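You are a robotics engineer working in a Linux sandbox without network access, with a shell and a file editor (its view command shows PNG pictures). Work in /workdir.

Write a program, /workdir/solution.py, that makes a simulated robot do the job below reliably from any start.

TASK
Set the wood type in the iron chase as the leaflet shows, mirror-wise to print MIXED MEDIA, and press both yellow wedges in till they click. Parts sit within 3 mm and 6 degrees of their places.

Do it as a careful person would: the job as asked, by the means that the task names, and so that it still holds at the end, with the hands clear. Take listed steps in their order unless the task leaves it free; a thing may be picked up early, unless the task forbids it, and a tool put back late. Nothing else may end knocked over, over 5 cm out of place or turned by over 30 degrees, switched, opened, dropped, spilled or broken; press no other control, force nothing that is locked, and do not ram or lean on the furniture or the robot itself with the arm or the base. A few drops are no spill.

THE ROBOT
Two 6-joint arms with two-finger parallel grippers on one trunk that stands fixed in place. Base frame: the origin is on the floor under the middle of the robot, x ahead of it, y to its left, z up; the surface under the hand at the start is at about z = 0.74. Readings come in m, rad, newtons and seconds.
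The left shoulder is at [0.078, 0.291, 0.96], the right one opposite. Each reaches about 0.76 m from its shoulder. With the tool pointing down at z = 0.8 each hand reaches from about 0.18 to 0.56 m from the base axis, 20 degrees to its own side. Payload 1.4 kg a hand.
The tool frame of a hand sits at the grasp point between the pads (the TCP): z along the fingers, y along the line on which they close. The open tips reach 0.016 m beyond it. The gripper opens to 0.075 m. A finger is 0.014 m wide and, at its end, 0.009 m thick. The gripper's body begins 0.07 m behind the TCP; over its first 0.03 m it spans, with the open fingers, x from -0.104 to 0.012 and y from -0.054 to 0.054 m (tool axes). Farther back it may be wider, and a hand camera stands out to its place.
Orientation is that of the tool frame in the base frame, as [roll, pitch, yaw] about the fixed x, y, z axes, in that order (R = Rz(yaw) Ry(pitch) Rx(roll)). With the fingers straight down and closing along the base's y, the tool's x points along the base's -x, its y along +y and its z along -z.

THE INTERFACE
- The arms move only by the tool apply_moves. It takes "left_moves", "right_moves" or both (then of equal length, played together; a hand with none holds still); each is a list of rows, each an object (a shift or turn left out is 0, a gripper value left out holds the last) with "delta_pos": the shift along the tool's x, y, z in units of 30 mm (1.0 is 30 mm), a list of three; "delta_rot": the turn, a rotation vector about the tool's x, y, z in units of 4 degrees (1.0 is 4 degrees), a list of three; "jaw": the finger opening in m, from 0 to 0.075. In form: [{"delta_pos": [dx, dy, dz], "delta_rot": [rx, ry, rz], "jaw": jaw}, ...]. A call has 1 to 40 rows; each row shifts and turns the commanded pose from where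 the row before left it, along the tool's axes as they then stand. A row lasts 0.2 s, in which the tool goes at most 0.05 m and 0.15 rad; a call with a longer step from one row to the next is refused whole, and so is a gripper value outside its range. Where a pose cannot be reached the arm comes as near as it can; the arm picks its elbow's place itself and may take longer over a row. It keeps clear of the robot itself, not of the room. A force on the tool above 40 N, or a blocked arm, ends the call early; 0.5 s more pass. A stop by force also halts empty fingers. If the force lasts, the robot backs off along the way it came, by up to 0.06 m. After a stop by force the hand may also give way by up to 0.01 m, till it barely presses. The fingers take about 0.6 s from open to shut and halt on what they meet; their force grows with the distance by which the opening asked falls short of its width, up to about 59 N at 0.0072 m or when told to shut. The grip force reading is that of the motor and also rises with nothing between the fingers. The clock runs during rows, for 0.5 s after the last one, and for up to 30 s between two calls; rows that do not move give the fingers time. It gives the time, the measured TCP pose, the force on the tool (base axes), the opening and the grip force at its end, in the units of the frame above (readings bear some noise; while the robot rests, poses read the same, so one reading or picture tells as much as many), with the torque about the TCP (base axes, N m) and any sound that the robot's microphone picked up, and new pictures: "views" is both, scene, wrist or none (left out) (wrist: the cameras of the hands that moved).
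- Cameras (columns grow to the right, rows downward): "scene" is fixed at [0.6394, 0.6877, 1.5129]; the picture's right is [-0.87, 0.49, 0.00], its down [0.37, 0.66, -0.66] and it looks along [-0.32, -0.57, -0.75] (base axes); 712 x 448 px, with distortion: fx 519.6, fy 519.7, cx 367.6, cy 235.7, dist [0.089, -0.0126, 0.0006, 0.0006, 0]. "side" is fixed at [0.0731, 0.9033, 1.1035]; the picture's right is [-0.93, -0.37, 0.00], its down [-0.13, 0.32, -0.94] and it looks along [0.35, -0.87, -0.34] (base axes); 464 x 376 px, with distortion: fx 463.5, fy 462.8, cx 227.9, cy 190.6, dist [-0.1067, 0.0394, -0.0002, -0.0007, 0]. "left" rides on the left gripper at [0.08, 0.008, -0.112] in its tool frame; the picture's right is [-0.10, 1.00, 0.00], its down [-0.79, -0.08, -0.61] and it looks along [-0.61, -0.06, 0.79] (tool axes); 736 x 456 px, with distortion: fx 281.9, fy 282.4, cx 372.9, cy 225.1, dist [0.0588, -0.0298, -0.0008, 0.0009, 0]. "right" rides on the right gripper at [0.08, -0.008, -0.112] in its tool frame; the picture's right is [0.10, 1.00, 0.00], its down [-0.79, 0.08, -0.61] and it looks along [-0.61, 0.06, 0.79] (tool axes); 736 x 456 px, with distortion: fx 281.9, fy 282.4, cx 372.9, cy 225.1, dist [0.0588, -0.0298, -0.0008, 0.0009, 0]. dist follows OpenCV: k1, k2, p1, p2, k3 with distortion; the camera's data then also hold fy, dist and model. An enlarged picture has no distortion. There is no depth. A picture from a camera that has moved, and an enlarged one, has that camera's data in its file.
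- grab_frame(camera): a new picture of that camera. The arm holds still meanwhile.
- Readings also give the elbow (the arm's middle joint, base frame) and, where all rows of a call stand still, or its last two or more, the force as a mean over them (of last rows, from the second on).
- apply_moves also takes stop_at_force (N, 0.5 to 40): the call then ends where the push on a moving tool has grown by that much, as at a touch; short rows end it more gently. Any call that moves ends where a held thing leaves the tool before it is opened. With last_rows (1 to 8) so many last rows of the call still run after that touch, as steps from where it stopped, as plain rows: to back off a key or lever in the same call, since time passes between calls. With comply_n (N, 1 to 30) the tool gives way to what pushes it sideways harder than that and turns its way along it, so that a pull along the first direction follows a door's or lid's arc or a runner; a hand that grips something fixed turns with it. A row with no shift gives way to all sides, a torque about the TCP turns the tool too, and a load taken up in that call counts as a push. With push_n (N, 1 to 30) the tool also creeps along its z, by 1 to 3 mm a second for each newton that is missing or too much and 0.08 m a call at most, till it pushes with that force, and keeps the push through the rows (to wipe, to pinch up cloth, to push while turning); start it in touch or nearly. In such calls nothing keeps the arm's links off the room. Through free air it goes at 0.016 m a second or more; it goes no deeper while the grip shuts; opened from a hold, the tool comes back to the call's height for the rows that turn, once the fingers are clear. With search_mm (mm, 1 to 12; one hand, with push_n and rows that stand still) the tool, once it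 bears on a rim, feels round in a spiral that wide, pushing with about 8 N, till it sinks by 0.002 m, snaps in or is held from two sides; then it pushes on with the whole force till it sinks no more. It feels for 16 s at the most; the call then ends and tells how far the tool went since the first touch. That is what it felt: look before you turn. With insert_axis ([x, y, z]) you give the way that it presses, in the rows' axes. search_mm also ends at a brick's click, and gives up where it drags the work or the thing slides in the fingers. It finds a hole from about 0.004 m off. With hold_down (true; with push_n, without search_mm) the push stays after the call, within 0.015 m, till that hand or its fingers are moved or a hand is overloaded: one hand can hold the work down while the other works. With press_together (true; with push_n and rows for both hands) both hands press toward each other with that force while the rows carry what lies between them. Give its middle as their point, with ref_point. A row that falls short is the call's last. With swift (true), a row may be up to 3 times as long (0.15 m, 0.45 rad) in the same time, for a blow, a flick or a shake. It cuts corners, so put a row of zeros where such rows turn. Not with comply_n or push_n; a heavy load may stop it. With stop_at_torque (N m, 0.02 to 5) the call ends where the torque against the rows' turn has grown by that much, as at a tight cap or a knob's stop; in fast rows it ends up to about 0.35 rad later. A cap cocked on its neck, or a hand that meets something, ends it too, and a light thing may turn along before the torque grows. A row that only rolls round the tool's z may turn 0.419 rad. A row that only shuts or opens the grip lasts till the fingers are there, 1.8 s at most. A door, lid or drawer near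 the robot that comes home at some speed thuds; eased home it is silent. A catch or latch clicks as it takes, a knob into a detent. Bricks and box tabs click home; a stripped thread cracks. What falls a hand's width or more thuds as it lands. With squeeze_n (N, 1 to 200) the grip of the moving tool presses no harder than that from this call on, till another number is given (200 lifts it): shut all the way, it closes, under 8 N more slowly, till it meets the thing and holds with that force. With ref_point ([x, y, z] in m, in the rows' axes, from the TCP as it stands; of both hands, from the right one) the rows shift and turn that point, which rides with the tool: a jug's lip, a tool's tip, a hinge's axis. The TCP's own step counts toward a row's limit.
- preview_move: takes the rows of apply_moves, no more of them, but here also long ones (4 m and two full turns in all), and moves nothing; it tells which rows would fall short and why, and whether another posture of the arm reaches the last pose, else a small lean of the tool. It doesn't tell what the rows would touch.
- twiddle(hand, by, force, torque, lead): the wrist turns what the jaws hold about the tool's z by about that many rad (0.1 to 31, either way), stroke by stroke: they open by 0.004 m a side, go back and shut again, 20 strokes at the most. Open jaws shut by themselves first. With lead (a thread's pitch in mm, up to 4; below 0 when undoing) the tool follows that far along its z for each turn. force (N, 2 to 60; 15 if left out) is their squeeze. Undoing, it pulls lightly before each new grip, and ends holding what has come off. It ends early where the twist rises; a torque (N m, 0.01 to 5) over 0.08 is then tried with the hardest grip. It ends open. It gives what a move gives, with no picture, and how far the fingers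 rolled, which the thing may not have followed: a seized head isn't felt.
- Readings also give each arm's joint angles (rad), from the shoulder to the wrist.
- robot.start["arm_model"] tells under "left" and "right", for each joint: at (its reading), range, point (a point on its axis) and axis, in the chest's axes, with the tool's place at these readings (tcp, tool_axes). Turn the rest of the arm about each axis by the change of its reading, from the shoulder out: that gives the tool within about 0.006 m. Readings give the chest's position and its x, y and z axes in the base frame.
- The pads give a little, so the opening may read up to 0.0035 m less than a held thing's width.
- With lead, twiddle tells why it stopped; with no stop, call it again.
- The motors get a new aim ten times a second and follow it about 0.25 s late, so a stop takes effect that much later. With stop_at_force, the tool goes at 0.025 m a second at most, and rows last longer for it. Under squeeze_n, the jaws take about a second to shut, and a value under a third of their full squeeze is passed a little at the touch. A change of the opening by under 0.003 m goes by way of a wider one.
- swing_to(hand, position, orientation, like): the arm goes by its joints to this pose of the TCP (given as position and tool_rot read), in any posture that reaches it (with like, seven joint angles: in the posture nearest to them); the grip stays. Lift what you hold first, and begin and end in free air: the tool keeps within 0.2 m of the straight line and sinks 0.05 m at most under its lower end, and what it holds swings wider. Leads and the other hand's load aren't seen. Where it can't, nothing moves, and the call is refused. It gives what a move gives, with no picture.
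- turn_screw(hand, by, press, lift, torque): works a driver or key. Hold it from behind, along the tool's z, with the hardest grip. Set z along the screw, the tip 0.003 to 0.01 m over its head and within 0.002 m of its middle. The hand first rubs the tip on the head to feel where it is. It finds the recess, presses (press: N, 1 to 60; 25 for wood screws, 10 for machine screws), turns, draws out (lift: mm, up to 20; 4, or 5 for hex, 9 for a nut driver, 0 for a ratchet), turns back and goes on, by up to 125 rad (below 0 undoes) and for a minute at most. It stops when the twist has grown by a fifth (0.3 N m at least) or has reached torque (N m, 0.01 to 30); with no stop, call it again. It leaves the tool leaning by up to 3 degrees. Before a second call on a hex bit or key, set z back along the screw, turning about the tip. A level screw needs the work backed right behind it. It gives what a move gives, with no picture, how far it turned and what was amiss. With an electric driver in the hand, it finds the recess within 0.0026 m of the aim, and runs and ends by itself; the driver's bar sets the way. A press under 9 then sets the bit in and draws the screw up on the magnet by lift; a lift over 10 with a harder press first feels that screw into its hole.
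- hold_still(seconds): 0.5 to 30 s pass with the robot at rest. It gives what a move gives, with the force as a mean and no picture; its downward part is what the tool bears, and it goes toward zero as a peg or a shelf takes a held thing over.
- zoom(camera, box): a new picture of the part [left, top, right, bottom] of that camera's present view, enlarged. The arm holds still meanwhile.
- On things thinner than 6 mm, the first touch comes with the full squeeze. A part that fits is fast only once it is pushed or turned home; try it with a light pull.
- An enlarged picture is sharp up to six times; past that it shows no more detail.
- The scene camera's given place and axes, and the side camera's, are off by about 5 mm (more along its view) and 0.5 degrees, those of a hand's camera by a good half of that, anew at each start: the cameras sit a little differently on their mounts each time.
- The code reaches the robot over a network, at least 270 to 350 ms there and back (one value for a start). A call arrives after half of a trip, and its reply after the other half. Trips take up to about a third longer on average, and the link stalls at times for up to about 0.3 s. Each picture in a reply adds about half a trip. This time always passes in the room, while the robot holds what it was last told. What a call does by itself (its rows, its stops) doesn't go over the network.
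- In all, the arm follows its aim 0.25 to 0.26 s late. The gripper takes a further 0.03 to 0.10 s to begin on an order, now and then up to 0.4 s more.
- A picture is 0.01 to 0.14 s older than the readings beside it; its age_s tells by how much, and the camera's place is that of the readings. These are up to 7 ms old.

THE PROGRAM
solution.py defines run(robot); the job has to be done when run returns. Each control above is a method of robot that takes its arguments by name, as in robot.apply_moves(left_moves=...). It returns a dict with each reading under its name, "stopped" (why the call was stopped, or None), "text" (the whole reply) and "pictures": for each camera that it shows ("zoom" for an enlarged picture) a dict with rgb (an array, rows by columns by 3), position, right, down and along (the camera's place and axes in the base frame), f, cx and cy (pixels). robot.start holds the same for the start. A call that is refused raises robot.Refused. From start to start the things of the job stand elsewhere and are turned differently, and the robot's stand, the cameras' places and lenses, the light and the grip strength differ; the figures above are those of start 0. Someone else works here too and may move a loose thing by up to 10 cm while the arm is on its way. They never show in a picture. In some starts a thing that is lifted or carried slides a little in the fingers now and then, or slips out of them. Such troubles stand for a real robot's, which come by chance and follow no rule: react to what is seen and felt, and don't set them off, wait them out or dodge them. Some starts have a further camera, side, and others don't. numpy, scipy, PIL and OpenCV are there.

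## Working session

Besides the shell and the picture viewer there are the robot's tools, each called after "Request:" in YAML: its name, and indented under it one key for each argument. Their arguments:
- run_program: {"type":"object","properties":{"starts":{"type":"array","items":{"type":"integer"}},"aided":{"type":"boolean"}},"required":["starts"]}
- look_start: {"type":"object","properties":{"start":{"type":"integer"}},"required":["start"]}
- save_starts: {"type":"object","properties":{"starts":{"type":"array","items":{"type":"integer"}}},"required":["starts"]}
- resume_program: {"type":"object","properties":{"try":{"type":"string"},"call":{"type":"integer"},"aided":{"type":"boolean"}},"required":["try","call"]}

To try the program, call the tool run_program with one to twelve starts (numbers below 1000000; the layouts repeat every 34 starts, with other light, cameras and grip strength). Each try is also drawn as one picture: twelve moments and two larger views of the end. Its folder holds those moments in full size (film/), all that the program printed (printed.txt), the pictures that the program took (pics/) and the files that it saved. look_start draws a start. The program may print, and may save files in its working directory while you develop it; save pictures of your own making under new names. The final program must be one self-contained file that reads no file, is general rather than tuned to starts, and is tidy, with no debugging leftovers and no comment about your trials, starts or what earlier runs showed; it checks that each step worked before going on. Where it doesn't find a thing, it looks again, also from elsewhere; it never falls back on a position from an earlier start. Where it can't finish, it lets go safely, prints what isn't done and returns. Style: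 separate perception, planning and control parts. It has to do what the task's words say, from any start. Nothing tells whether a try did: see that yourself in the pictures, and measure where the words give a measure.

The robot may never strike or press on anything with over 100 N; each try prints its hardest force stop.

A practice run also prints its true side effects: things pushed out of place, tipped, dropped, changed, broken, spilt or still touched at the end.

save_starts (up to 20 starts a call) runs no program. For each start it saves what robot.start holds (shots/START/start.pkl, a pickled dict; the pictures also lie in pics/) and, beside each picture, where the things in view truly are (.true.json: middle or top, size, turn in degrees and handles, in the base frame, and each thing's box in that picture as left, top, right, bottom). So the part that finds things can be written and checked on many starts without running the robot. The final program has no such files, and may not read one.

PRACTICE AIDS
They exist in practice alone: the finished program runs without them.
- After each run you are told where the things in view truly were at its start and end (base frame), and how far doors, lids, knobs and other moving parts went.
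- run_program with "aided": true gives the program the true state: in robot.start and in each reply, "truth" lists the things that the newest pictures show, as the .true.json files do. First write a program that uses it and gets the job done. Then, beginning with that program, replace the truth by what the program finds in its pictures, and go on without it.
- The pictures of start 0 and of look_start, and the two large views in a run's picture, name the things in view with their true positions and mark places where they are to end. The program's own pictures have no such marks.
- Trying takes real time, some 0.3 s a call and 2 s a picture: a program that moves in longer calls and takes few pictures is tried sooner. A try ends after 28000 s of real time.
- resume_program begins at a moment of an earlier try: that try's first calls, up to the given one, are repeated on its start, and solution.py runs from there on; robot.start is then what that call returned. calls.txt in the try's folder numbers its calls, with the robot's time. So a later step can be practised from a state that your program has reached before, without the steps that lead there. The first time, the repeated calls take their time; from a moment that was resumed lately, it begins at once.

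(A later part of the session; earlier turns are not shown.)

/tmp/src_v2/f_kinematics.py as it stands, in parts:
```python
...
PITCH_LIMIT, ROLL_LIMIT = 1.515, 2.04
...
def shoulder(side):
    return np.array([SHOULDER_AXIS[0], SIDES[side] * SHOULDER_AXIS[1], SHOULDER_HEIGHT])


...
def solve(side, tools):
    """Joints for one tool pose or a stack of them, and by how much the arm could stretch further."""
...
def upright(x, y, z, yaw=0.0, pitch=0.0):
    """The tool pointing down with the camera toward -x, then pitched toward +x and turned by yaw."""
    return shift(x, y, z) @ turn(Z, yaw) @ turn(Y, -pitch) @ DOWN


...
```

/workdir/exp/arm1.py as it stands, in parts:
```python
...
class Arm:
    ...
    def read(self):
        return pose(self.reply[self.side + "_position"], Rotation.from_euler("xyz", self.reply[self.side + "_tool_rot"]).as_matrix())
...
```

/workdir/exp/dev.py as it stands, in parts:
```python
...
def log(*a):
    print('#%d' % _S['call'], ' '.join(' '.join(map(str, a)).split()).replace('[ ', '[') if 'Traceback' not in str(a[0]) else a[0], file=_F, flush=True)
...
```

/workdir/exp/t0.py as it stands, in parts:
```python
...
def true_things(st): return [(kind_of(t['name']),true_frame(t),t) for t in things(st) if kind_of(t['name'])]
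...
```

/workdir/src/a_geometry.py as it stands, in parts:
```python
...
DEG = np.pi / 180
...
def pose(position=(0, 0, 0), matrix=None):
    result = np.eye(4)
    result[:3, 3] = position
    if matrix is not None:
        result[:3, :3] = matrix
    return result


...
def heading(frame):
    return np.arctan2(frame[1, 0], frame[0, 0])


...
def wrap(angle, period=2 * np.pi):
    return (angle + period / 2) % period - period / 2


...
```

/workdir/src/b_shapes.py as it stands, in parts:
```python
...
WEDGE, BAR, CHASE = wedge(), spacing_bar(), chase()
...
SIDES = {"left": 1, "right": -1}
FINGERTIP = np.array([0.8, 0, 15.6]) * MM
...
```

```bash
cd /workdir; cat exp/dev.py exp/t0.py exp/lg.sh exp/sub.py exp/replay.py; ls runs; ls shots
```

```text
# ---- development logging (not part of the final program) ----
import pickle, time, traceback, functools
np.set_printoptions(precision=1, suppress=True, linewidth=200)
_U = np.r_[[1e3] * 3, [1 / DEG] * 3]
_S = dict(t=0, call=0, truth=[], depth=0, ts=None, shots=[])
_F = open('log.txt', 'w')
def log(*a):
    print('#%d' % _S['call'], ' '.join(' '.join(map(str, a)).split()).replace('[ ', '[') if 'Traceback' not in str(a[0]) else a[0], file=_F, flush=True)
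def _fmt(f): 
    return '(%.1f %.1f %.1f | %.1f %.1f y%.1f)' % (*f[:3, 3] * 1e3, np.arcsin(f[2, 1]) / DEG, -np.arcsin(f[2, 0]) / DEG, heading(f) / DEG)
def _true_in_chase(kind, est):
    T = _S['truth']; C = [t for t in T if t['name'] == 'iron chase'] or _S.get('lastC')
    if not C: return ''
    _S['lastC'] = C
    Cf = shift(*C[0]['centre']) @ turn(Z, C[0]['yaw'] * DEG) @ shift(z=-.008); best = None
    for t in T:
        if kind.name.lower() in t['name']:
            h = kind.size[2] + (.002 if 'block' in t['name'] else 0)
            f = inverse(Cf) @ shift(*t['centre']) @ turn(Z, t['yaw'] * DEG) @ shift(z=-h / 2)
            d = np.linalg.norm(f[:3, 3] - est[:3, 3])
            if best is None or d < best[0]: best = (d, f, t)
    return '' if best is None else 'TRUE(%.1f %.1f %.1f | tilt %d y%.0f)' % (*best[1][:3, 3] * 1e3, best[2]['tilt'], heading(best[1]) / DEG)
def _part(part):
    w = _S['ts'].world; e = inverse(w.chase) @ part.frame
    return part.kind.name + ' inchase' + _fmt(e) + ' ' + _true_in_chase(part.kind, e)
class _Robot:
    def __init__(s, r): s.r = r; s.start = r.start; s.Refused = r.Refused; _S['truth'] = r.start.get('truth', [])
    def __getattr__(s, n):
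        def f(**k):
            r = getattr(s.r, n)(**k); _S['call'] += 1; _S['t'] = r.get('time_s', _S['t'])
            if r.get('truth') and r.get('pictures'):
                T = r['truth']; _S['truth'] = T['things'] if isinstance(T, dict) else T
            if n == 'apply_moves':
                side = 'left' if 'left_moves' in k else 'right'
                extra = [l for l in r['text'].splitlines() if not l.startswith(('time_s', 'left_', 'right_', 'chest', 'truth')) and 'joints allow' not in l]
                log('. move', side[0], len(k[side + '_moves']), 'gap %.1f' % (r[side + '_finger_gap'] * 1e3), 'F', r[side + '_contact_force'], r['stopped'] or '', ' / '.join(extra)[:260])
            return r
        return f
def _wrap(cls, name, before=None, after=None):
    orig = getattr(cls, name) if cls else globals()[name]
    @functools.wraps(orig)
    def f(*a, **k):
        if before: log(name, before(*a, **k)); _S['depth'] += 1
        try: r = orig(*a, **k)
        except (Setback, Stuck) as e:
            if not hasattr(e, 'logged'): log('!!', type(e).__name__, e); e.logged = 1
            raise
        finally:
            if before: _S['depth'] -= 1
        if after:
            t = after(r, *a, **k)
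            if t: log(name, '->', t)
        return r
    setattr(cls, name, f) if cls else globals().__setitem__(name, f)
def _gd(p):
    if p is None: return 'None'
    g = p.grip; x = g.tool[:3, 0]
    return '%s %s cost %.1f pitch %+d tool(x%s y%s) open %.0f %s %s' % (p.part.kind.name, p.arm.side, p.cost, round(np.degrees(-np.arcsin(x[2]))), g.tool[:3, 0], g.tool[:3, 1], g.opening * 1e3, _fmt(p.part.frame), 'DIRECT' if p.spot is None else 'to ' + _fmt(p.spot))
def _shot(r, arm, *a, **k):
    w = _S['ts'].world
    _S['shots'].append(dict(call=_S['call'], side=arm.side, tool=arm.tool(), camera=r.camera.copy(), gap=arm.gap, truth=_S['truth'], chase=w and w.chase.copy(),
        parts=w and [(p.kind.name, p.frame.copy(), p.quality, p.place and PLACES.index(p.place)) for p in w.parts]))
    pickle.dump(dict(shots=_S['shots'], table=w and {k: v for k, v in w.table.__dict__.items() if k != 'green'}), open('shots.pkl', 'wb'))
_wrap(None, 'plan_move', after=lambda r, *a: _gd(r))
_wrap(None, 'fit_held', after=lambda r, pic, kind, tool, hold, *a: 'score %.2f share %.2f change %s' % (r.score, r.share, to_twist(inverse(hold) @ inverse(tool) @ r.frame) * _U))
_wrap(None, 'calibrate', after=lambda r, s: '%d sightings %s %s %s' % (len(s), r[0]['left'] / DEG, r[0]['right'] / DEG, _fmt(r[1])))
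_wrap(None, 'route', after=lambda r, *a: 'vias %d' % (len(r) - 1) if len(r) > 1 else '')
_wrap(Arm, 'look', after=_shot)
_wrap(Arm, 'settle', after=lambda r, arm, tool, *a, **k: '%s' % (difference(arm.tool(), tool) * _U))
_wrap(World, 'measure', after=lambda r, w, pic, part: '%s%s score %.2f share %.2f change %s' % ('SET ' * bool(part.place), part.kind.name, r.score, r.share, to_twist(inverse(part.frame) @ r.frame) * _U))
_wrap(World, 'fit_chase', after=lambda r, *a, **k: 'score %.2f share %.2f' % (r.score, r.share))
_wrap(None, 'identify', after=lambda r, *a: '%s %.2f %.2f %s' % (r[0] and r[0].name, r[1].score, r[1].share, _fmt(r[1].frame)) if r[1].score > .6 else '')
_wrap(World, 'admit', after=lambda r, w, pic, kind, fit, *a: '%s score %.2f share %.2f %s %s' % (kind and kind.name, fit.score, fit.share, _fmt(fit.frame), 'ADDED') if w.parts and w.parts[-1].frame is fit.frame else '')
_o_tc = World.track_chase
def _tc(w, pic, held=None):
    c = w.chase; r = _o_tc(w, pic, held); log('track_chase', r, to_twist(inverse(c) @ w.chase) * _U, _part(held) if held else ''); return r
World.track_chase = _tc
for _n in ('survey', 'search', 'push_bar', 'let_go', 'put_down', 'line_up', 'press', 'proofread', 'unload'): _wrap(Typesetter, _n, before=lambda *a, **k: '')
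_wrap(Typesetter, 'look_at', before=lambda s, p, *a: p * 1e3)
_wrap(Typesetter, 'take', before=lambda s, p: p.part.kind.name)
_wrap(Typesetter, 'advance', before=lambda s, p: '==== %d %s cpu %.0f' % (PLACES.index(p), p.kind.name, time.process_time()))
_wrap(Typesetter, 'set_in', before=lambda s, p, *a: _fmt(p.frame))
_wrap(Typesetter, 'inspect', after=lambda r, s, arm, part: '%s place %s' % (_part(part), part.place and part.place.frame[:2, 3] * 1e3))
_wrap(World, 'forget', after=lambda r, w, part: _part(part))
_wrap(None, 'identify_fallen', after=lambda r, pic, pt, kind, *a: '%s %.2f %.2f %s z%s' % (kind.name, r.score, r.share, _fmt(r.frame), r.frame[:3, 2]) if r.score > .55 else '')
_o_rt = World.review_type
def _rt(w, pic):
    before = {p: p.place for p in w.parts}; _o_rt(w, pic)
    for p in w.parts:
        if before.get(p) is not p.place: log('PLACE', p.place and PLACES.index(p.place), _part(p))
World.review_type = _rt
_o_init = Typesetter.__init__
def _init(s, robot): _S['ts'] = s; _o_init(s, robot)
Typesetter.__init__ = _init
_o_run = run
_o_survey = Typesetter.survey
def _survey(s):
    _o_survey(s)
    if _S.get('resumed'): s.proofread()
Typesetter.survey = _survey
def run(robot):
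    robot = _Robot(robot)
    if 'left' not in robot.start.get('pictures', {}):
        _S['resumed'] = True; robot.start = dict(robot.start, pictures={s: robot.grab_frame(camera=s)['pictures'][s] for s in SIDES})
    try: _o_run(robot)
    except Exception:
        log(traceback.format_exc()); print('CRASH', traceback.format_exc()[-300:])
    log('END cpu %.0f' % time.process_time())
import glob,pickle,sys,time
sys.path.insert(0,'/workdir');from truth import things,start
for m in sorted(glob.glob('/workdir/src/*.py')): exec(open(m).read())
exec(open('/workdir/exp/mont.py').read())
np.set_printoptions(precision=1,suppress=True,linewidth=200)
U=np.r_[[1e3]*3,[1/DEG]*3]
def kind_of(name):
    for k in SMALL_KINDS+(BAR,CHASE):
        if k.name.lower() in name: return k
def true_frame(t):
    k=kind_of(t['name']);h=k.size[2]+(.002 if 'block' in t['name'] else 0)
    return shift(*t['centre'])@turn(Z,t['yaw']*DEG)@shift(z=-h/2)
def true_things(st): return [(kind_of(t['name']),true_frame(t),t) for t in things(st) if kind_of(t['name'])]
def draw(pic,items,s=1,im=None):
    if im is None: im=cv2.resize(np.clip(255*(pic.rgb/255)**.8,0,255).astype(np.uint8),None,fx=s,fy=s,interpolation=cv2.INTER_CUBIC)
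    for o,f,*c in items:
        for p in visible_edges(pic,o,f).pixel: cv2.circle(im,tuple((((p+.5)*s-.5)*16).astype(int).tolist()),12,c[0] if c else (0,255,0),-1,cv2.LINE_AA,4)
    return im
def mkpic(data,side,joints,gap,mount,offsets):
    p=Picture(data);T=forward(side,joints+offsets);p.camera=T@mount;p.hide([apply(T,h) for h in hand_hulls(gap)]);return p
def load_rec(st,use=(0,1,3,4)):
    R=pickle.load(open(f'/workdir/runs/011_start{st}/rec.pkl','rb'));s=R['start'];off,F=pickle.load(open('/tmp/cal.pkl','rb'))[st]
    M={side:find_mount(s['pictures'][side],side,s[side+'_finger_gap']).frame for side in SIDES}
    P=[[mkpic(d,v['side'],v['joints'],v['gap'],M[v['side']],off[v['side']]) for d in v['pics']] for v in R['views']]
    TH=true_things(st);C=[f for k,f,_ in TH if k is CHASE][0];G=F@inverse(C)
    return P,Table([P[i][0] for i in use]),F,[(k,G@f,t) for k,f,t in TH]
import json
from PIL import Image
KINDS={k.name:k for k in SMALL_KINDS+(BAR,)}
class Run:
    def __init__(s,name):
        s.dir=glob.glob(f'/workdir/runs/{name}')[0];D=pickle.load(open(s.dir+'/shots.pkl','rb'));s.shots={d['call']:d for d in D['shots']}
        s.table=Table.__new__(Table);s.table.__dict__.update(D['table'] or {})
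    def pic(s,call):
        d=s.shots[call];f=sorted([g for g in glob.glob(f'{s.dir}/pics/*.png') if '/000_' not in g],key=lambda g:int(g.split('/')[-1].split('_')[0]))[list(s.shots).index(call)-len(s.shots)];J=json.load(open(f[:-4]+'.json'));J['rgb']=np.array(Image.open(f).convert('RGB'))
        p=Picture(J);p.camera=d['camera'];p.hide([apply(d['tool'],h) for h in hand_hulls(d['gap'])]);return p
    def world(s,call):
        d=s.shots[call];W=World(s.table,d['chase']);W.parts=[Part(KINDS[n],f,q,None if pl is None else PLACES[pl]) for n,f,q,pl in d['parts']];return W
def draw_fit(pic,outline,frame,blockers=(),im=None):
    if im is None: im=np.clip(255*(pic.rgb/255)**.8,0,255).astype(np.uint8)
    e=visible_edges(pic,outline,frame,blockers)
    if len(e.index)<2: return im
    o,s=find_edges(pic,e,1.2);a=np.minimum(s/.6,1)*np.exp(-.5*(o/.8)**2)
    for p,v in zip(e.pixel,a): cv2.circle(im,tuple((p*16).astype(int).tolist()),22,(int(255*min(1,2-2*v)),int(255*min(1,2*v)),0),-1,cv2.LINE_AA,4)
    return im
def blockers_at(R,c):
    d=R.shots[c];W=R.world(c);bl=[q.box(-.7*MM) for q in W.parts if q.place]
    if .01<d['gap']<.041:
        prev=[k for k in R.shots if k<c][-1];q=min(W.loose(),key=lambda q:np.linalg.norm(q.middle()-apply(R.shots[prev]['tool'],FINGERTIP)))
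        bl.append(q.kind.box(d['tool']@inverse(R.shots[prev]['tool'])@q.frame,-.7*MM))
    return bl
#!/bin/bash
# lg.sh run from to [exclude-regex]
awk -v a=$2 -v b=$3 '{n=substr($1,2)+0} n>=a && n<=b' runs/$1/log.txt | grep -vE "${4:-^ZZZ}" | sed -E 's/tool\(x.*\) open/open/; s/track_chase/tc/; s/inchase//; s/change //; s/score //; s/share //; s/ -> / /; s/letter //; s/yellow //; s/spacing //; s/measure/ms/; s/-0\.0/0/g; s/\. /  /g; s/ +/ /g' | cut -c1-${W:-170}
def sub(p,*pairs):
    p='/workdir/'+(p if '/' in p else 'src/'+p);s=open(p).read()
    for a,b in zip(pairs[::2],pairs[1::2]):
        assert s.count(a)==1,(p,a,s.count(a));s=s.replace(a,b)
    open(p,'w').write(s)
def cut(p,a,b,new):
    p='/workdir/'+(p if '/' in p else 'src/'+p);s=open(p).read();assert s.count(a)==1,(a,s.count(a));i=s.index(a);j=s.index(b,i+1) if b else len(s)
    open(p,'w').write(s[:i]+new+s[j:])
# smoke test: ideal arm, pictures are the nearest recorded ones of an earlier run
import sys,glob,json,os,runpy,pickle,numpy as np,time
from PIL import Image
from scipy.spatial.transform import Rotation
sys.path.insert(0,'/workdir');import truth
d=glob.glob('/workdir/runs/'+sys.argv[1])[0];st=int(d.split('start')[-1]);limit=int(sys.argv[2])
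fs=sorted([g for g in glob.glob(d+'/pics/*.png') if '/000_' not in g],key=lambda g:int(g.split('/')[-1].split('_')[0]))
shots=pickle.load(open(d+'/shots.pkl','rb'))['shots'];recs=[(f,json.load(open(f[:-4]+'.json')),s) for f,s in zip(fs,shots)]
class R:
    Refused=RuntimeError
    def __init__(s):
        s.start=truth.start(st);s.state={k:v for k,v in s.start.items() if k!='pictures'};s.n=0;s.T={}
        for d in('left','right'):
            T=np.eye(4);T[:3,3]=s.start[d+'_position'];T[:3,:3]=Rotation.from_euler('xyz',s.start[d+'_tool_rot']).as_matrix();s.T[d]=T
    def apply_moves(s,**k):
        s.n+=1
        if s.n>limit: print('limit reached, cpu %.0f'%time.process_time());sys.stdout.flush();os._exit(0)
        for d in s.T:
            for r in k.get(d+'_moves',[]):
                D=np.eye(4);D[:3,3]=np.array(r['delta_pos'])*.03;D[:3,:3]=Rotation.from_rotvec(np.radians(4*np.array(r['delta_rot']))).as_matrix();s.T[d]=s.T[d]@D
                if 'jaw' in r:
                    j=r['jaw'];s.state[d+'_finger_gap']=j+.008 if 0<j<s.state[d+'_finger_gap'] and len(k[d+'_moves'])==3 else j
            s.state[d+'_position']=s.T[d][:3,3];s.state[d+'_tool_rot']=Rotation.from_matrix(s.T[d][:3,:3]).as_euler('xyz')
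        return dict(s.state)
    def pic(s,side,cx):
        f,J,_=min((r for r in recs if r[2]['side']==side),key=lambda r:np.linalg.norm(r[2]['tool']-s.T[side])*.1+np.linalg.norm(r[2]['tool'][:3,3]-s.T[side][:3,3])+abs(r[2]['gap']-s.state[side+'_finger_gap'])+(('dist' in r[1])!=(cx is None))+(0 if cx is None else abs(r[1]['cx']-cx)*1e-4))
        return dict(J,rgb=np.array(Image.open(f).convert('RGB')))
    def grab_frame(s,camera): return {'pictures':{camera:s.pic(camera,None)}}
    def zoom(s,camera,box): return {'pictures':{'zoom':s.pic(camera,(373-box[0])*736/(box[2]-box[0]))}}
os.chdir('/tmp');runpy.run_path('/workdir/solution.py')['run'](R());print('replay ended')
002_start1
003_start0
004_start0
005_start0
006_start0
007_start0
007_start6
008_start0
008_start6
008_start9
009_start0
009_start14
009_start16
009_start18
009_start2
009_start3
009_start7
009_start8
011_start0
011_start14
011_start16
011_start3
011_start7
011_start8
011_start9
012_start0
013_start0
013_start3
013_start9
014_start0
014_start3
014_start9
015_start9
016_start9
017_start0
017_start10
017_start16
017_start17
017_start18
017_start4
017_start5
018_start10
018_start16
018_start17
018_start18
0
1
10
11
12
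13
14
15
16
17
18
19
2
3
4
5
6
7
8
9
```

View /workdir/pics/a.png

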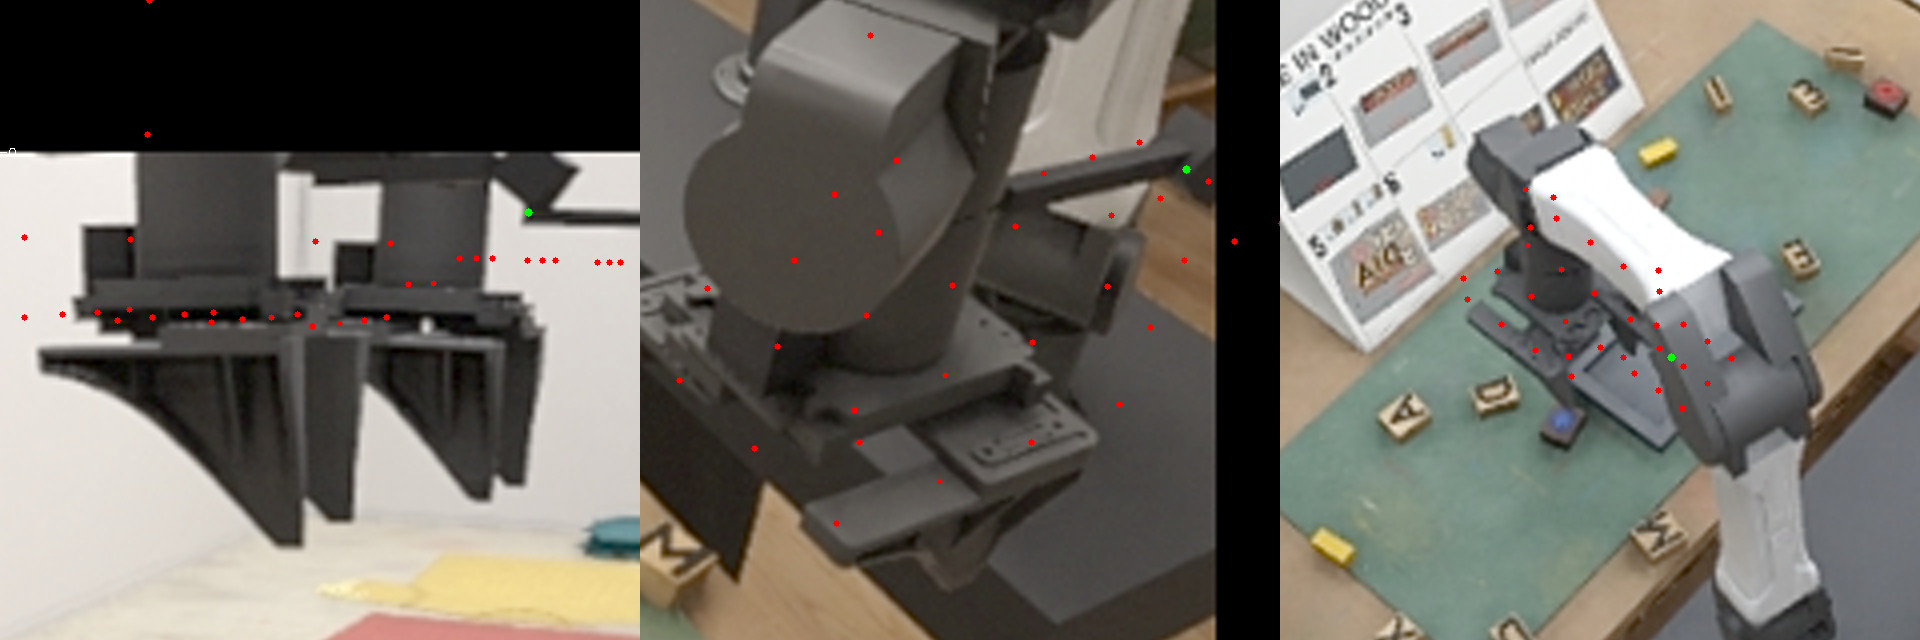

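```bash
cd /workdir; cp -r src /tmp/src_v3; cat exp/t_plan.py; W=175 exp/lg.sh 018_start10 440 445; echo; W=175 exp/lg.sh 018_start10 511 516
```

```text
exec(open('/workdir/exp/t0.py').read())
assert len(hand_points(0))==80+FAR_POINTS
ARMS=[Linkage(s,np.zeros(6)) for s in SIDES]
def true_world(st):
    TH=true_things(st);C=[f for k,f,_ in TH if k is CHASE][0];pts=np.array([f[:2,3] for k,f,_ in TH])
    T=Table.__new__(Table);T.half=np.array([.158,.39])
    known={0:(.44,.05),3:(.382,0),7:(.49,.10),8:(.39,.10),9:(.39,-.05),14:(.44,0),16:(.49,0)}
    on=[f[:2,3] for k,f,t in TH if t['centre'][2]>.7575]
    c=known.get(st,(max(max(p[0] for p in on)-.14,min(p[0] for p in on)+.14) if st else 0,(pts[:,1].max()+pts[:,1].min())/2))
    T.mat=shift(*c,MAT_TOP);T.stand=(T.mat@shift(.158+.008)@turn(Y,-LEAFLET_SLOPE),np.array([-.02,-.24,-.3]),np.array([.34,.24,0]))
    W=World(T,C);W.parts=[Part(k,f,1) for k,f,_ in TH if k is not CHASE];return W
def gdesc(g):
    z=g.tool[:3,2];x=g.tool[:3,0];return '%+d'%round(np.degrees(np.arcsin(x[2])*-1))+('' if abs(g.tool[1,1])>.9 else 'w')+('/%d'%round(np.degrees(np.arcsin(g.tool[2,1]))) if .05<abs(g.tool[2,1])<.5 else '')+('' if g.opening-g.width>.012 else 'n')
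if __name__=='__main__':
  for st in map(int,sys.argv[1:]):
    W=true_world(st);out=[];t=time.time();n=0
    for place in PLACES:
        for k in range(4):
            p=plan_move(W,ARMS,place)
            if p is None:
                part=[q for q in W.parts if q.kind is place.kind and not q.place][0];out.append(f'NONE({place.kind.name} {part.frame[:2,3]*1e3} {heading(part.frame)/DEG:.0f})');part.place=place;part.frame=W.chase@place.frame;break
            n+=1;out.append(('~' if p.spot is not None else '')+place.kind.name.split()[1][0]+p.arm.side[0]+gdesc(p.grip)+(f'[{p.cost:.1f}]' if p.cost>2.5 else ''))
            if p.spot is None: p.part.place=place;p.part.frame=W.chase@place.frame@p.flip;break
            p.part.frame=p.spot
    print(st,n,'%.0fs'%(time.time()-t),' '.join(out),flush=True)
#440 move l 6 gap 0.0 F [0.2, -0.2, 6.0] heard: snap
#441 move l 4 gap 0.0 F [-1.8, 0.9, -2.2]
#442 move l 3 gap 75.0 F [-3.2, 0.1, -0.1]
#443 fit_chase 0.93 0.24
#443 tc True [-0.3 -0.5 0.3 -0 -0 0 ]
#443 ms SET red diamond 0.87 0.87 [0.3 -0.1 0.2 -0.1 0.3 0.1]
#443 ms SET I 0.86 0.86 [0.3 0.4 0.6 0.2 -0.8 0.1]
#443 ms SET wedge 0.93 0.61 [0.6 0.1 -1.3 -0.1 -1.1 0.1]
#443 ms SET D 0.94 0.90 [0.5 0 -0 -0.1 -1.4 0 ]
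#443 ms SET A 0.85 0.91 [0.3 0.2 0.3 0.1 -0.3 -0 ]
#443 ms SET D 0.82 0.39 [1.9 -4.8 -2.8 -10.3 -5.6 1.3]
#443 PLACE None D (-10.8 -34.2 3.6 | -10.7 -4.9 y2.0) TRUE(-12.0 -29.0 5.5 | tilt 0 y0)
#443 inspect wedge (-85.1 29.4 7.0 | -0.6 -0.5 y-0.1) TRUE(-85.0 30.0 5.5 | tilt 0 y180) place [-83.6 31.1]
#443 advance ==== 10 D cpu 218
#443 plan_move I left cost 2.3 pitch -5 open 56 (455.8 79.2 750.5 | -0.7 -4.3 y-91.4) to (462.7 214.6 746.0 | 0.0 0 y17.7)
#443 take I
#444 move l 30 gap 55.9 F [-7.5, 5.2, 0.0]
#445 fit_chase 0.81 0.50
#445 tc True [4.5 -1.5 0.9 -0.2 -0.2 -0 ]
#445 ms D 0.74 0.88 [1 4.1 3.5 10.2 -0.1 -1.7]
#445 ms SET I 0.87 0.81 [0.1 0.2 -0 0.2 0.6 -0.4]

#511 move l 21 gap 75.0 F [5.7, -2.6, 0.9]
#512 fit_chase 0.88 0.70
#512 tc True [-1.3 -0.7 4.5 0.3 -0.4 -0.1]
#512 ms SET I 0.89 0.78 [0.1 -0.5 -0.3 -0.1 1.2 0.2]
#512 ms SET red diamond 0.89 0.81 [-1.5 -0.2 -0.3 0.6 0.3 -0.2]
#512 ms SET E 0.78 0.65 [-0.3 -1 1.4 -0.8 -1.8 -0.5]
#512 ms SET M 0.83 0.87 [-1.5 -0 0.4 0.1 0.3 0.3]
#512 ms SET blue star 0.88 0.82 [-3.7 -1 -0.4 0.1 -0.5 -0.2]
#512 ms SET X 0.90 0.83 [-0.4 -0 0 -0.4 0 0.3]
#512 ms SET M 0.89 0.85 [-0.2 -0.2 0.5 -0 -0.1 0.4]
#512 ms SET wedge 0.00 0.89 [-1.2 1.4 -0.7 0.7 1 0.2]
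#512 ms SET E 0.71 0.95 [0.8 0 -0.2 -0.2 -0.1 0.3]
#512 ms SET D 0.88 0.67 [-1.2 0.4 -0.2 0 1.1 -0.2]
#512 ms SET A 0.87 0.93 [-1.3 -1.4 -0.4 -0.6 1.3 0 ]
#512 ms SET D 0.31 0.94 [-4.1 -5 5.2 2.8 0.4 1.7]
#512 identify D 0.62 0.60 (504.9 45.9 751.9 | 6.0 -8.1 y174.2)
#512 identify D 0.66 0.33 (438.5 -8.2 748.1 | 8.4 -10.6 y175.1)
#512 look_at [437.7 43.4]
#513 move l 2 gap 75.0 F [1.2, -0.4, -0.8]
#514 fit_chase 0.88 0.69
#514 tc True [-0 0.3 0.4 0 0.1 0.1]
#514 ms SET I 0.89 0.78 [0.1 -0.4 -0.3 -0.1 0.9 0.1]
#514 ms SET red diamond 0.88 0.82 [-1.4 -0.3 -0.3 0.7 0.3 -0.2]
#514 ms SET E 0.73 0.51 [-0.4 -0.5 0.9 -0.2 -0.9 -0.2]
#514 ms SET M 0.81 0.87 [-0 -0 -0 0.1 0.2 0 ]
#514 ms SET blue star 0.89 0.83 [-2.9 -0.8 0.1 0.3 -0.7 -0.1]
#514 ms SET X 0.92 0.70 [-0.4 0 0 -0.3 0.2 0.3]
#514 ms SET M 0.89 0.85 [-0 -0.2 0.5 -0.1 -0.2 0.4]
#514 ms SET wedge 0.00 0.90 [-1.7 -1.3 2.1 -0.8 1.8 0.1]
#514 forget wedge (-84.8 28.5 6.1 | 0.1 -0.9 y-0.2) TRUE(-85.0 30.0 5.5 | tilt 0 y180)
#514 ms SET E 0.67 0.97 [-2.3 -5.2 7.6 -5 -5.5 -2.6]
#514 ms SET D 0.87 0.84 [-0.8 1 -0.9 0.3 1.1 0.1]
#514 ms SET A 0.86 0.93 [0.1 0 -0.2 -0.1 0.1 -0.1]
#514 ms SET D 0.24 0.51 [9.4 -10.2 0.8 -0.5 -0.3 -4.4]
#514 ms SET wedge 0.00 0.90 [-3 -3.9 3.2 -0.6 1 -0.2]
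#514 ms SET wedge 0.00 0.77 [12.5 -4.3 1.6 0.2 4.9 0.2]
#514 PLACE None E (11.6 -34.3 12.4 | -4.6 -5.9 y-2.9) TRUE(14.0 -29.0 5.5 | tilt 0 y0)
#514 identify D 0.77 0.23 (498.9 19.5 743.5 | 0.6 -12.8 y178.1)
#514 identify D 0.91 0.42 (517.6 65.5 750.0 | 0.3 -0.5 y-91.8)
#514 look_at [627.6 35.9]
#515 move l 6 gap 75.0 F [2.1, -0.1, 0.4]
#516 fit_chase 0.91 0.23
#516 tc True [-0.6 1.6 -2.7 -0.1 -0.4 -0.1]
#516 ms SET bar 0.64 0.35 [0 -4.2 -0.1 0.3 -0.4 1.4]
#516 ms SET red diamond 0.79 0.90 [-2.6 1.8 1.2 -0.5 0.4 0.3]
#516 ms SET E 0.91 0.88 [-2.9 -0.5 1.9 0.5 0.6 0.1]
#516 ms E 0.60 0.68 [0 5.5 -2 6.9 -3.8 4.7]
#516 forget E (11.6 -34.3 12.4 | -4.6 -5.9 y-2.9) TRUE(14.0 -29.0 5.5 | tilt 0 y0)
#516 ms SET D 0.94 0.88 [-3.5 -0.4 1.8 0.3 1.1 0.1]
#516 ms SET A 0.68 0.38 [-1.4 -2.1 1 -3 0.1 -3.5]
#516 ms SET E 0.81 0.67 [-1.7 -3.3 0.8 -0.3 1.2 -0.2]
#516 admit E 0.81 0.67 (455.6 27.4 749.5 | -0.4 0.6 y-92.0) ADDED
#516 ms SET D 0.47 0.60 [-13.2 3.3 6.3 0.4 -5.2 0.7]
#516 ms SET wedge 0.80 0.71 [-6.8 -2.9 4.2 0.9 2.1 0.5]
#516 admit wedge 0.80 0.71 (518.1 129.1 751.7 | 0.9 1.5 y-91.2) ADDED
#516 PLACE 9 E (13.2 -31.2 5.8 | -0.3 1.2 y-0.2) TRUE(14.0 -29.0 5.5 | tilt 0 y0)
#516 PLACE 13 wedge (-90.4 28.2 9.2 | 0.9 2.1 y0.6) TRUE(-85.0 30.0 5.5 | tilt 0 y180)
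#516 identify D 0.71 0.34 (523.8 45.3 747.1 | 6.6 -2.1 y0.2)
#516 look_at [619.6 -164 ]
```

```bash
cd /workdir; for r in 017_start0 017_start4 017_start5 017_start10 017_start16 017_start17 017_start18 018_start10 018_start16 018_start17 018_start18; do grep -B4 'do not get around' runs/$r/log.txt | grep -E 'settle|around|move' | cut -c1-130 | sed "s/^/$r /" | tail -12; done | grep 018_
```

```text
018_start16 #231 . move r 2 gap 55.4 F [-1.6, 0.4, 0.5]
018_start16 #231 settle -> [3.9 0.5 4.5 -0.1 -0.5 0.1]
018_start16 #232 . move r 3 gap 55.4 F [-3.0, -0.4, 0.0]
018_start16 #233 . move r 4 gap 55.4 F [-6.6, 0.5, -1.3]
018_start16 #233 !! Setback the fingers do not get around the blue star
018_start17 #297 . move l 3 gap 55.8 F [1.7, -1.9, -1.6]
018_start17 #297 settle -> [-1.6 1.7 -5.7 0.4 0.4 0.1]
018_start17 #298 . move l 3 gap 55.8 F [-0.1, -0.7, 0.1]
018_start17 #299 . move l 4 gap 55.8 F [-0.9, 1.1, -0.7]
018_start17 #299 !! Setback the fingers do not get around the letter E
018_start18 #56 . move l 3 gap 56.1 F [-4.3, 0.2, 7.0]
018_start18 #56 settle -> [0.4 2. 5.2 0.7 -0.3 -0. ]
018_start18 #57 . move l 3 gap 55.8 F [2.6, -2.6, 0.8]
018_start18 #58 . move l 4 gap 55.8 F [-1.6, 0.4, -2.2]
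018_start18 #58 !! Setback the fingers do not get around the letter M
018_start18 #380 settle -> [6. 0.3 11.6 -0.3 -1.4 0.1]
018_start18 #381 . move l 6 gap 32.8 F [-6.9, 1.8, 6.3]
018_start18 #382 . move l 3 gap 32.8 F [-2.9, 0.7, 1.6]
018_start18 #383 . move l 4 gap 32.8 F [8.4, -2.0, -1.4]
018_start18 #383 !! Setback the fingers do not get around the letter I
```

```bash
cd /workdir; W=150 exp/lg.sh 018_start16 218 231; echo; W=150 exp/lg.sh 018_start17 286 297; echo;  W=150 exp/lg.sh 018_start18 45 56; echo;  W=150 exp/lg.sh 018_start18 369 381 'SET'
```

```text
#218 move l 2 gap 0.0 F [-2.0, 2.3, -1.5]
#218 settle [-1.3 -1.1 -0.1 -0 0 0.1]
#219 move l 16 gap 0.0 F [-9.0, 3.4, 0.7]
#220 move l 10 gap 0.0 F [-1.0, 0.3, -2.4]
#221 move l 3 gap 75.0 F [-2.9, 2.1, -0.7]
#222 fit_chase 0.88 0.62
#222 tc True [0.7 -0.8 0.5 -0.1 0.2 -0.1]
#222 ms SET E 0.89 0.81 [-0.2 0.8 -1.7 1 2.9 -0.2]
#222 ms SET bar 0.97 0.48 [-0.4 0.3 -0 0.2 0.2 -0.1]
#222 ms SET red diamond 0.86 0.87 [0.8 -1.5 -1.3 -0.7 -0.6 0.1]
#222 ms SET D 0.89 0.85 [-0.3 0.3 -0.6 0.6 0.4 -0.2]
#222 ms SET X 0.90 0.54 [0.6 0.6 -0.8 0.2 0.4 0.1]
#222 ms SET wedge 0.00 0.32 [-0.2 -4.6 -0.3 0.3 -0 0.2]
#222 ms SET wedge 0.00 0.00 [-16 0.6 0 -0 0 -5 ]
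#222 inspect bar (1.0 1.4 5.0 | 0.2 0.2 y-0.1) TRUE(0.0 1.0 4.5 | tilt 0 y180) place [1.4 1.1]
#222 advance ==== 7 blue star cpu 191
#222 plan_move blue star right cost 0.4 pitch +15 open 56 (573.9 -368.1 742.6 | 1.0 -0.4 y150.1) DIRECT
#222 take blue star
#223 move l 16 gap 75.0 F [1.9, 0.3, 1.5]
#224 move r 12 gap 55.4 F [-9.1, 0.1, 0.0]
#225 ms I 0.93 0.90 [-2.7 5 -0.4 0.1 -0.5 0.6]
#225 ms blue star 0.95 1.00 [1.4 -0.4 -0.5 -0.2 -0.7 0.1]
#225 identify blue star 0.95 1.00 (572.9 -367.1 742.2 | 0.9 -1.2 y150.2)
#225 ms blue star 0.95 1.00 [1.4 -0.4 -0.5 -0.2 -0.7 0.1]
#226 move r 4 gap 55.4 F [-9.0, 0.9, 0.5]
#226 settle [-1.4 -1.6 -1.9 0.1 -0.1 -0.3]
#227 ms blue star 0.90 1.00 [-1 0.7 -0.4 0 -0.1 -0.3]
#228 move r 4 gap 55.4 F [-4.2, 0.7, 0.0]
#229 move r 3 gap 55.4 F [-2.5, 0.4, 1.0]
#230 move r 2 gap 55.4 F [6.8, -1.5, -0.3]
#231 move r 2 gap 55.4 F [-1.6, 0.4, 0.5]
#231 settle [3.9 0.5 4.5 -0.1 -0.5 0.1]

#286 move r 3 gap 53.8 F [-2.3, -0.9, 0.1]
#287 move r 4 gap 53.8 F [0.4, -1.0, -1.3]
#288 ms E 0.93 1.00 [0.8 0.3 -1.2 -0.4 -0.1 0.2]
#288 advance ==== 9 E cpu 145
#288 plan_move E left cost 1.1 pitch +30 open 56 (457.2 -123.0 744.8 | -0.4 -0.1 y-58.6) DIRECT
#288 take E
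#289 move r 13 gap 53.8 F [4.4, -1.4, 2.6]
#289 route vias 1
#290 move l 21 gap 55.8 F [-5.0, 6.0, -0.6]
#291 ms wedge 0.85 1.00 [-1.9 -4.3 -1 -0.3 1 0.6]
#291 ms E 0.95 1.00 [2.8 -2.2 3.8 0.2 -0.8 0.4]
#291 identify E 0.95 1.00 (456.8 -126.5 748.6 | -0.2 -0.9 y-58.3)
#291 ms E 0.95 1.00 [2.8 -2.2 3.8 0.2 -0.8 0.4]
#292 move l 3 gap 55.8 F [-4.9, 4.3, 0.8]
#292 settle [-0.6 1.6 -2.4 0.4 0.8 0.4]
#293 ms E 0.92 1.00 [-0.8 2 -0.1 0.1 -0.1 0.2]
#294 move l 4 gap 55.8 F [0.7, -0.6, 1.4]
#295 move l 3 gap 55.8 F [4.0, -3.9, -0.5]
#296 move l 3 gap 55.8 F [0.3, -0.2, -0.5]
#297 move l 3 gap 55.8 F [1.7, -1.9, -1.6]
#297 settle [-1.6 1.7 -5.7 0.4 0.4 0.1]

#45 move l 6 gap 75.0 F [4.7, 0.1, -0.1]
#46 fit_chase 0.92 0.47
#46 tc True [-3.2 0.2 -2.4 -0.2 0.3 -0.3]
#46 ms SET wedge 0.00 0.35 [-3.7 -5.2 -0 -0.1 -0.1 4.9]
#46 ms SET wedge 0.00 0.68 [-6.4 0.7 -2.1 -0 -1.1 0.1]
#46 ms A 0.96 1.00 [1.2 4.2 1.3 0.1 -0.1 0.1]
#46 ms I 0.86 1.00 [3.6 1.5 -2.7 -0.9 -1.4 0.5]
#46 ms M 0.85 1.00 [-2.4 -4.2 3.6 -0.1 0.1 -0 ]
#46 ms D 0.84 1.00 [2.1 2.6 1.5 -0.2 0.2 -0.2]
#46 look_at [422.8 553.8]
#47 move l 7 gap 75.0 F [-7.0, -4.4, -0.3]
#48 ms M 0.85 1.00 [0.2 0.9 -1.4 -0.5 -0.2 -0.3]
#48 identify wedge 0.92 1.00 (429.1 545.3 745.8 | -0.3 0.8 y153.2)
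#48 admit wedge 0.92 1.00 (429.1 545.3 745.8 | -0.3 0.8 y153.2) ADDED
#48 advance ==== 0 M cpu 101
#48 plan_move M left cost 1.2 pitch -25 open 56 (583.1 180.3 745.4 | -0.6 0.2 y61.2) DIRECT
#48 take M
#49 move l 21 gap 56.3 F [-9.7, 3.6, 0.9]
#50 ms blue star 0.82 0.39 [0.6 0.5 -0.2 -0.9 -1 -1.2]
#50 ms D 0.93 0.97 [3.4 -0.7 1.3 -0 0.6 0.1]
#50 ms M 0.99 1.00 [-1.4 4.2 2.5 0.5 0.3 -0.1]
#50 identify M 0.99 1.00 (578.8 181.1 747.8 | 0.0 0.4 y61.1)
#50 ms M 0.99 1.00 [-1.4 4.2 2.5 0.5 0.3 -0.1]
#51 move l 4 gap 56.3 F [-0.3, -0.3, 1.0]
#51 settle [1.2 3.4 0.2 0.1 0.1 -0 ]
#52 ms M 0.99 1.00 [2.1 0.7 -0.4 -0.1 -0.1 0.3]
#53 move l 5 gap 56.1 F [-4.9, 2.5, 4.4]
#54 move l 3 gap 56.1 F [2.2, -3.9, 5.6]
#55 move l 3 gap 56.1 F [1.2, -2.1, 4.8]
#56 move l 3 gap 56.1 F [-4.3, 0.2, 7.0]
#56 settle [0.4 2 5.2 0.7 -0.3 -0 ]

#369 fit_chase 0.88 0.52
#369 tc True [-3 0.8 1.8 -0.2 -0.1 0.2]
#369 inspect D (-12.9 -29.8 5.8 | -0.8 -0.1 y0.2) TRUE(-12.5 -29.2 5.5 | tilt 0 y0) place [-11.6 -27.9]
#369 advance ==== 11 I cpu 195
#369 plan_move I left cost 7.7 pitch +37 open 33 (675.9 103.3 744.4 | 0.2 0.9 y5.4) to (475.2 292.6 746.0 | 0.0 0 y80.4)
#369 take I
#370 move l 31 gap 32.8 F [-10.4, 1.4, -0.1]
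#371 ms I 0.92 1.00 [-4.7 3 -1.2 -0.3 -0.1 -1.1]
#371 identify I 0.92 1.00 (670.9 105.8 743.3 | -0.2 0.7 y4.3)
#371 ms I 0.92 1.00 [-4.7 3 -1.2 -0.3 -0.1 -1.1]
#372 move l 2 gap 32.8 F [11.9, -2.0, -2.4]
#373 move l 2 gap 32.8 F [-2.5, 0.6, 0.1]
#374 move l 3 gap 32.8 F [4.7, -0.8, -0.1]
#375 move l 3 gap 32.8 F [3.6, -0.9, -0.5]
#375 settle [-5.3 1.5 -12.3 0.3 1.3 -0.2]
#376 ms I 0.81 0.95 [2.8 -0.5 5.7 -0.6 -1.2 -0.2]
#377 move l 3 gap 32.8 F [-3.7, 0.2, -0.5]
#378 move l 3 gap 32.8 F [7.4, -2.1, -0.6]
#379 move l 3 gap 32.8 F [7.4, -1.9, -1.3]
#380 move l 3 gap 32.8 F [-6.9, 0.8, -0.4]
#380 settle [6 0.3 11.6 -0.3 -1.4 0.1]
#381 move l 6 gap 32.8 F [-6.9, 1.8, 6.3]
```

```bash
cd /workdir; ls runs/018_start18; sed -n '370,381p' runs/018_start18/calls.txt | cut -c1-300; cat > /tmp/ss.py <<'E'
import glob,re,numpy as np
rows=[]
for f in sorted(glob.glob('/workdir/runs/01[78]*/log.txt')):
    L=open(f).read().splitlines()
    for i,l in enumerate(L):
        if ' settle ->' in l:
            v=np.array(re.findall(r'-?\d+\.\d*',l.split('->')[1]),float);n=0
            while '. move' in L[i-1-n] and n<4: n+=1
            rows.append((n,np.linalg.norm(v[:3]),*v[:3]))
R=np.array(rows);print(len(R))
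for n in range(1,5):
    r=R[R[:,0]==n];print(n,len(r),np.percentile(r[:,1],[50,90,100]).round(1))
print(R[(R[:,1]>4.1)].round(1))
E
python3 /tmp/ss.py; cat exp/mock.py | head -70
```

```text
calls.txt
film
film.png
log.txt
pics
printed.txt
shots.pkl
solution.py
370 844.8 s apply_moves
371 845.1 s zoom
372 848.0 s apply_moves
373 849.3 s apply_moves
374 850.9 s apply_moves
375 852.3 s apply_moves
376 852.7 s zoom
377 854.8 s apply_moves
378 856.2 s apply_moves
379 857.7 s apply_moves
380 859.1 s apply_moves
381 861.2 s apply_moves
697
1 469 [1.4 2.4 3.9]
2 101 [1.4 2.  3.7]
3 91 [ 2.8 10.5 29.7]
4 36 [ 2.4  6.1 13.5]
[[  3.   10.4   0.4  -0.2  10.4]
 [  3.    4.6  -0.3  -2.7  -3.7]
 [  3.    4.2   3.4   2.4  -0.1]
 [  3.    4.6  -2.    0.5  -4.1]
 [  3.    9.6   3.4  -0.9   8.9]
 [  3.    8.3   2.5  -0.7   7.9]
 [  3.   22.9   5.6  -0.9  22.2]
 [  3.    8.5   0.5  -0.1   8.5]
 [  3.   10.2   4.    0.    9.4]
 [  3.   11.   -0.7   0.7  11. ]
 [  3.   10.5   2.5  -1.1  10.1]
 [  3.   14.    3.2  -0.4  13.6]
 [  3.    9.    0.7  -2.1   8.7]
 [  3.    8.9   4.    1.    7.9]
 [  3.    6.9  -0.   -1.9   6.6]
 [  3.    8.2   2.8  -0.9   7.7]
 [  3.    9.6   5.2  -1.    8. ]
 [  3.   21.    8.3  -0.   19.3]
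 [  3.    6.4   3.6   1.9   4.9]
 [  3.   29.7  18.2  -1.4  23.4]
 [  3.    5.8   0.9   0.7   5.7]
 [  3.    6.4  -4.1   1.2  -4.8]
 [  3.    8.2   0.6  -2.2   7.9]
 [  3.    7.6   1.6   0.6   7.4]
 [  3.    7.5  -0.6   0.1   7.5]
 [  3.   10.9  -0.5  -3.2  10.4]
 [  3.    6.7   2.3  -0.4   6.3]
 [  3.   14.8   4.8  -0.1  14. ]
 [  3.   15.9   5.1   2.2  14.9]
 [  3.   17.6   6.6   3.2  16. ]
 [  3.    7.2   3.9   0.1   6. ]
 [  3.    4.2  -0.    0.4   4.2]
 [  3.    6.3   1.9  -2.    5.7]
 [  3.    4.2  -3.5  -0.1  -2.3]
 [  3.    5.7   1.1  -1.3   5.4]
 [  3.    4.3  -0.3  -1.9  -3.9]
 [  3.    5.4   4.2  -1.8   2.9]
 [  4.    6.    3.9   0.5   4.5]
 [  4.    6.2  -1.6   1.7  -5.7]
 [  4.    5.6   0.4   2.    5.2]
 [  4.    4.2   1.4   0.8   3.9]
 [  4.    9.9  -5.9   0.   -7.9]
 [  4.   13.5  -5.3   1.5 -12.3]
 [  4.   13.1   6.    0.3  11.6]]
import sys,runpy;sys.path.insert(0,'/workdir');import truth,os
class R:
    Refused=RuntimeError
    def __init__(s,i): s.start=truth.start(i)
    def apply_moves(s,**k): return s.start
    def grab_frame(s,camera): return {'pictures':{camera:s.start['pictures'][camera]}}
    def zoom(s,camera,box): return {'pictures':{'zoom':s.start['pictures'][camera]}}
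os.chdir('/tmp');runpy.run_path('/workdir/solution.py')['run'](R(0));print('mock ok')
```

```bash
cd /workdir; export OMP_NUM_THREADS=1 OPENBLAS_NUM_THREADS=1; cat > /tmp/far.py <<'E'
exec(open('/workdir/exp/t0.py').read())
rows=[]
for st in range(20):
    for k,f,t in true_things(st):
        if k is CHASE: continue
        r=min((np.linalg.norm(f[:2,3]-shoulder(s)[:2]),s) for s in SIDES)
        d=f[:2,3]-shoulder(r[1])[:2]
        rows.append((r[0]*1e3,st,k.name,*(f[:2,3]*1e3).round(),round(wrap(heading(f)-np.arctan2(d[1],d[0]),np.pi/2)/DEG)))
rows.sort(reverse=True)
for r in rows[:14]: print('%.0f'%r[0],*r[1:])
print()
for r in rows[-6:]: print('%.0f'%r[0],*r[1:])
for p in (35,40,45,50,55,60):
    T=np.array([upright(x,-.3,.761,0,p*DEG)@pose(-FINGERTIP) for x in np.arange(.5,.9,.001)]);j,s=solve('right',T);ok=(s>.004)&(np.abs(j[:,3])<PITCH_LIMIT)
    print(p,(np.arange(.5,.9,.001)[ok][[0,-1]]-.06)*1e3)
E
python3 /tmp/far.py
```

```text
662 17 letter I 688.0 -91.0 0
658 10 letter M 649.0 -7.0 -14
648 18 letter I 676.0 99.0 22
630 10 letter I 647.0 72.0 9
625 18 letter E 624.0 -30.0 25
625 19 letter E 674.0 184.0 18
622 16 letter E 635.0 64.0 18
617 19 spacing bar 620.0 41.0 -35
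614 6 letter I 621.0 -50.0 -42
613 19 blue star 650.0 -134.0 9
610 17 spacing bar 633.0 90.0 15
603 19 letter A 657.0 383.0 -31
600 17 letter X 660.0 312.0 -14
600 10 blue star 642.0 -156.0 -45

183 9 letter E 236.0 -349.0 -36
183 8 red diamond 216.0 -205.0 3
181 9 letter M 212.0 201.0 36
173 3 blue star 232.0 -315.0 -43
167 3 letter M 220.0 253.0 34
165 9 letter E 222.0 -269.0 22
35 [440. 641.]
40 [440. 661.]
45 [440. 681.]
50 [440. 699.]
55 [440. 715.]
60 [440. 730.]
```

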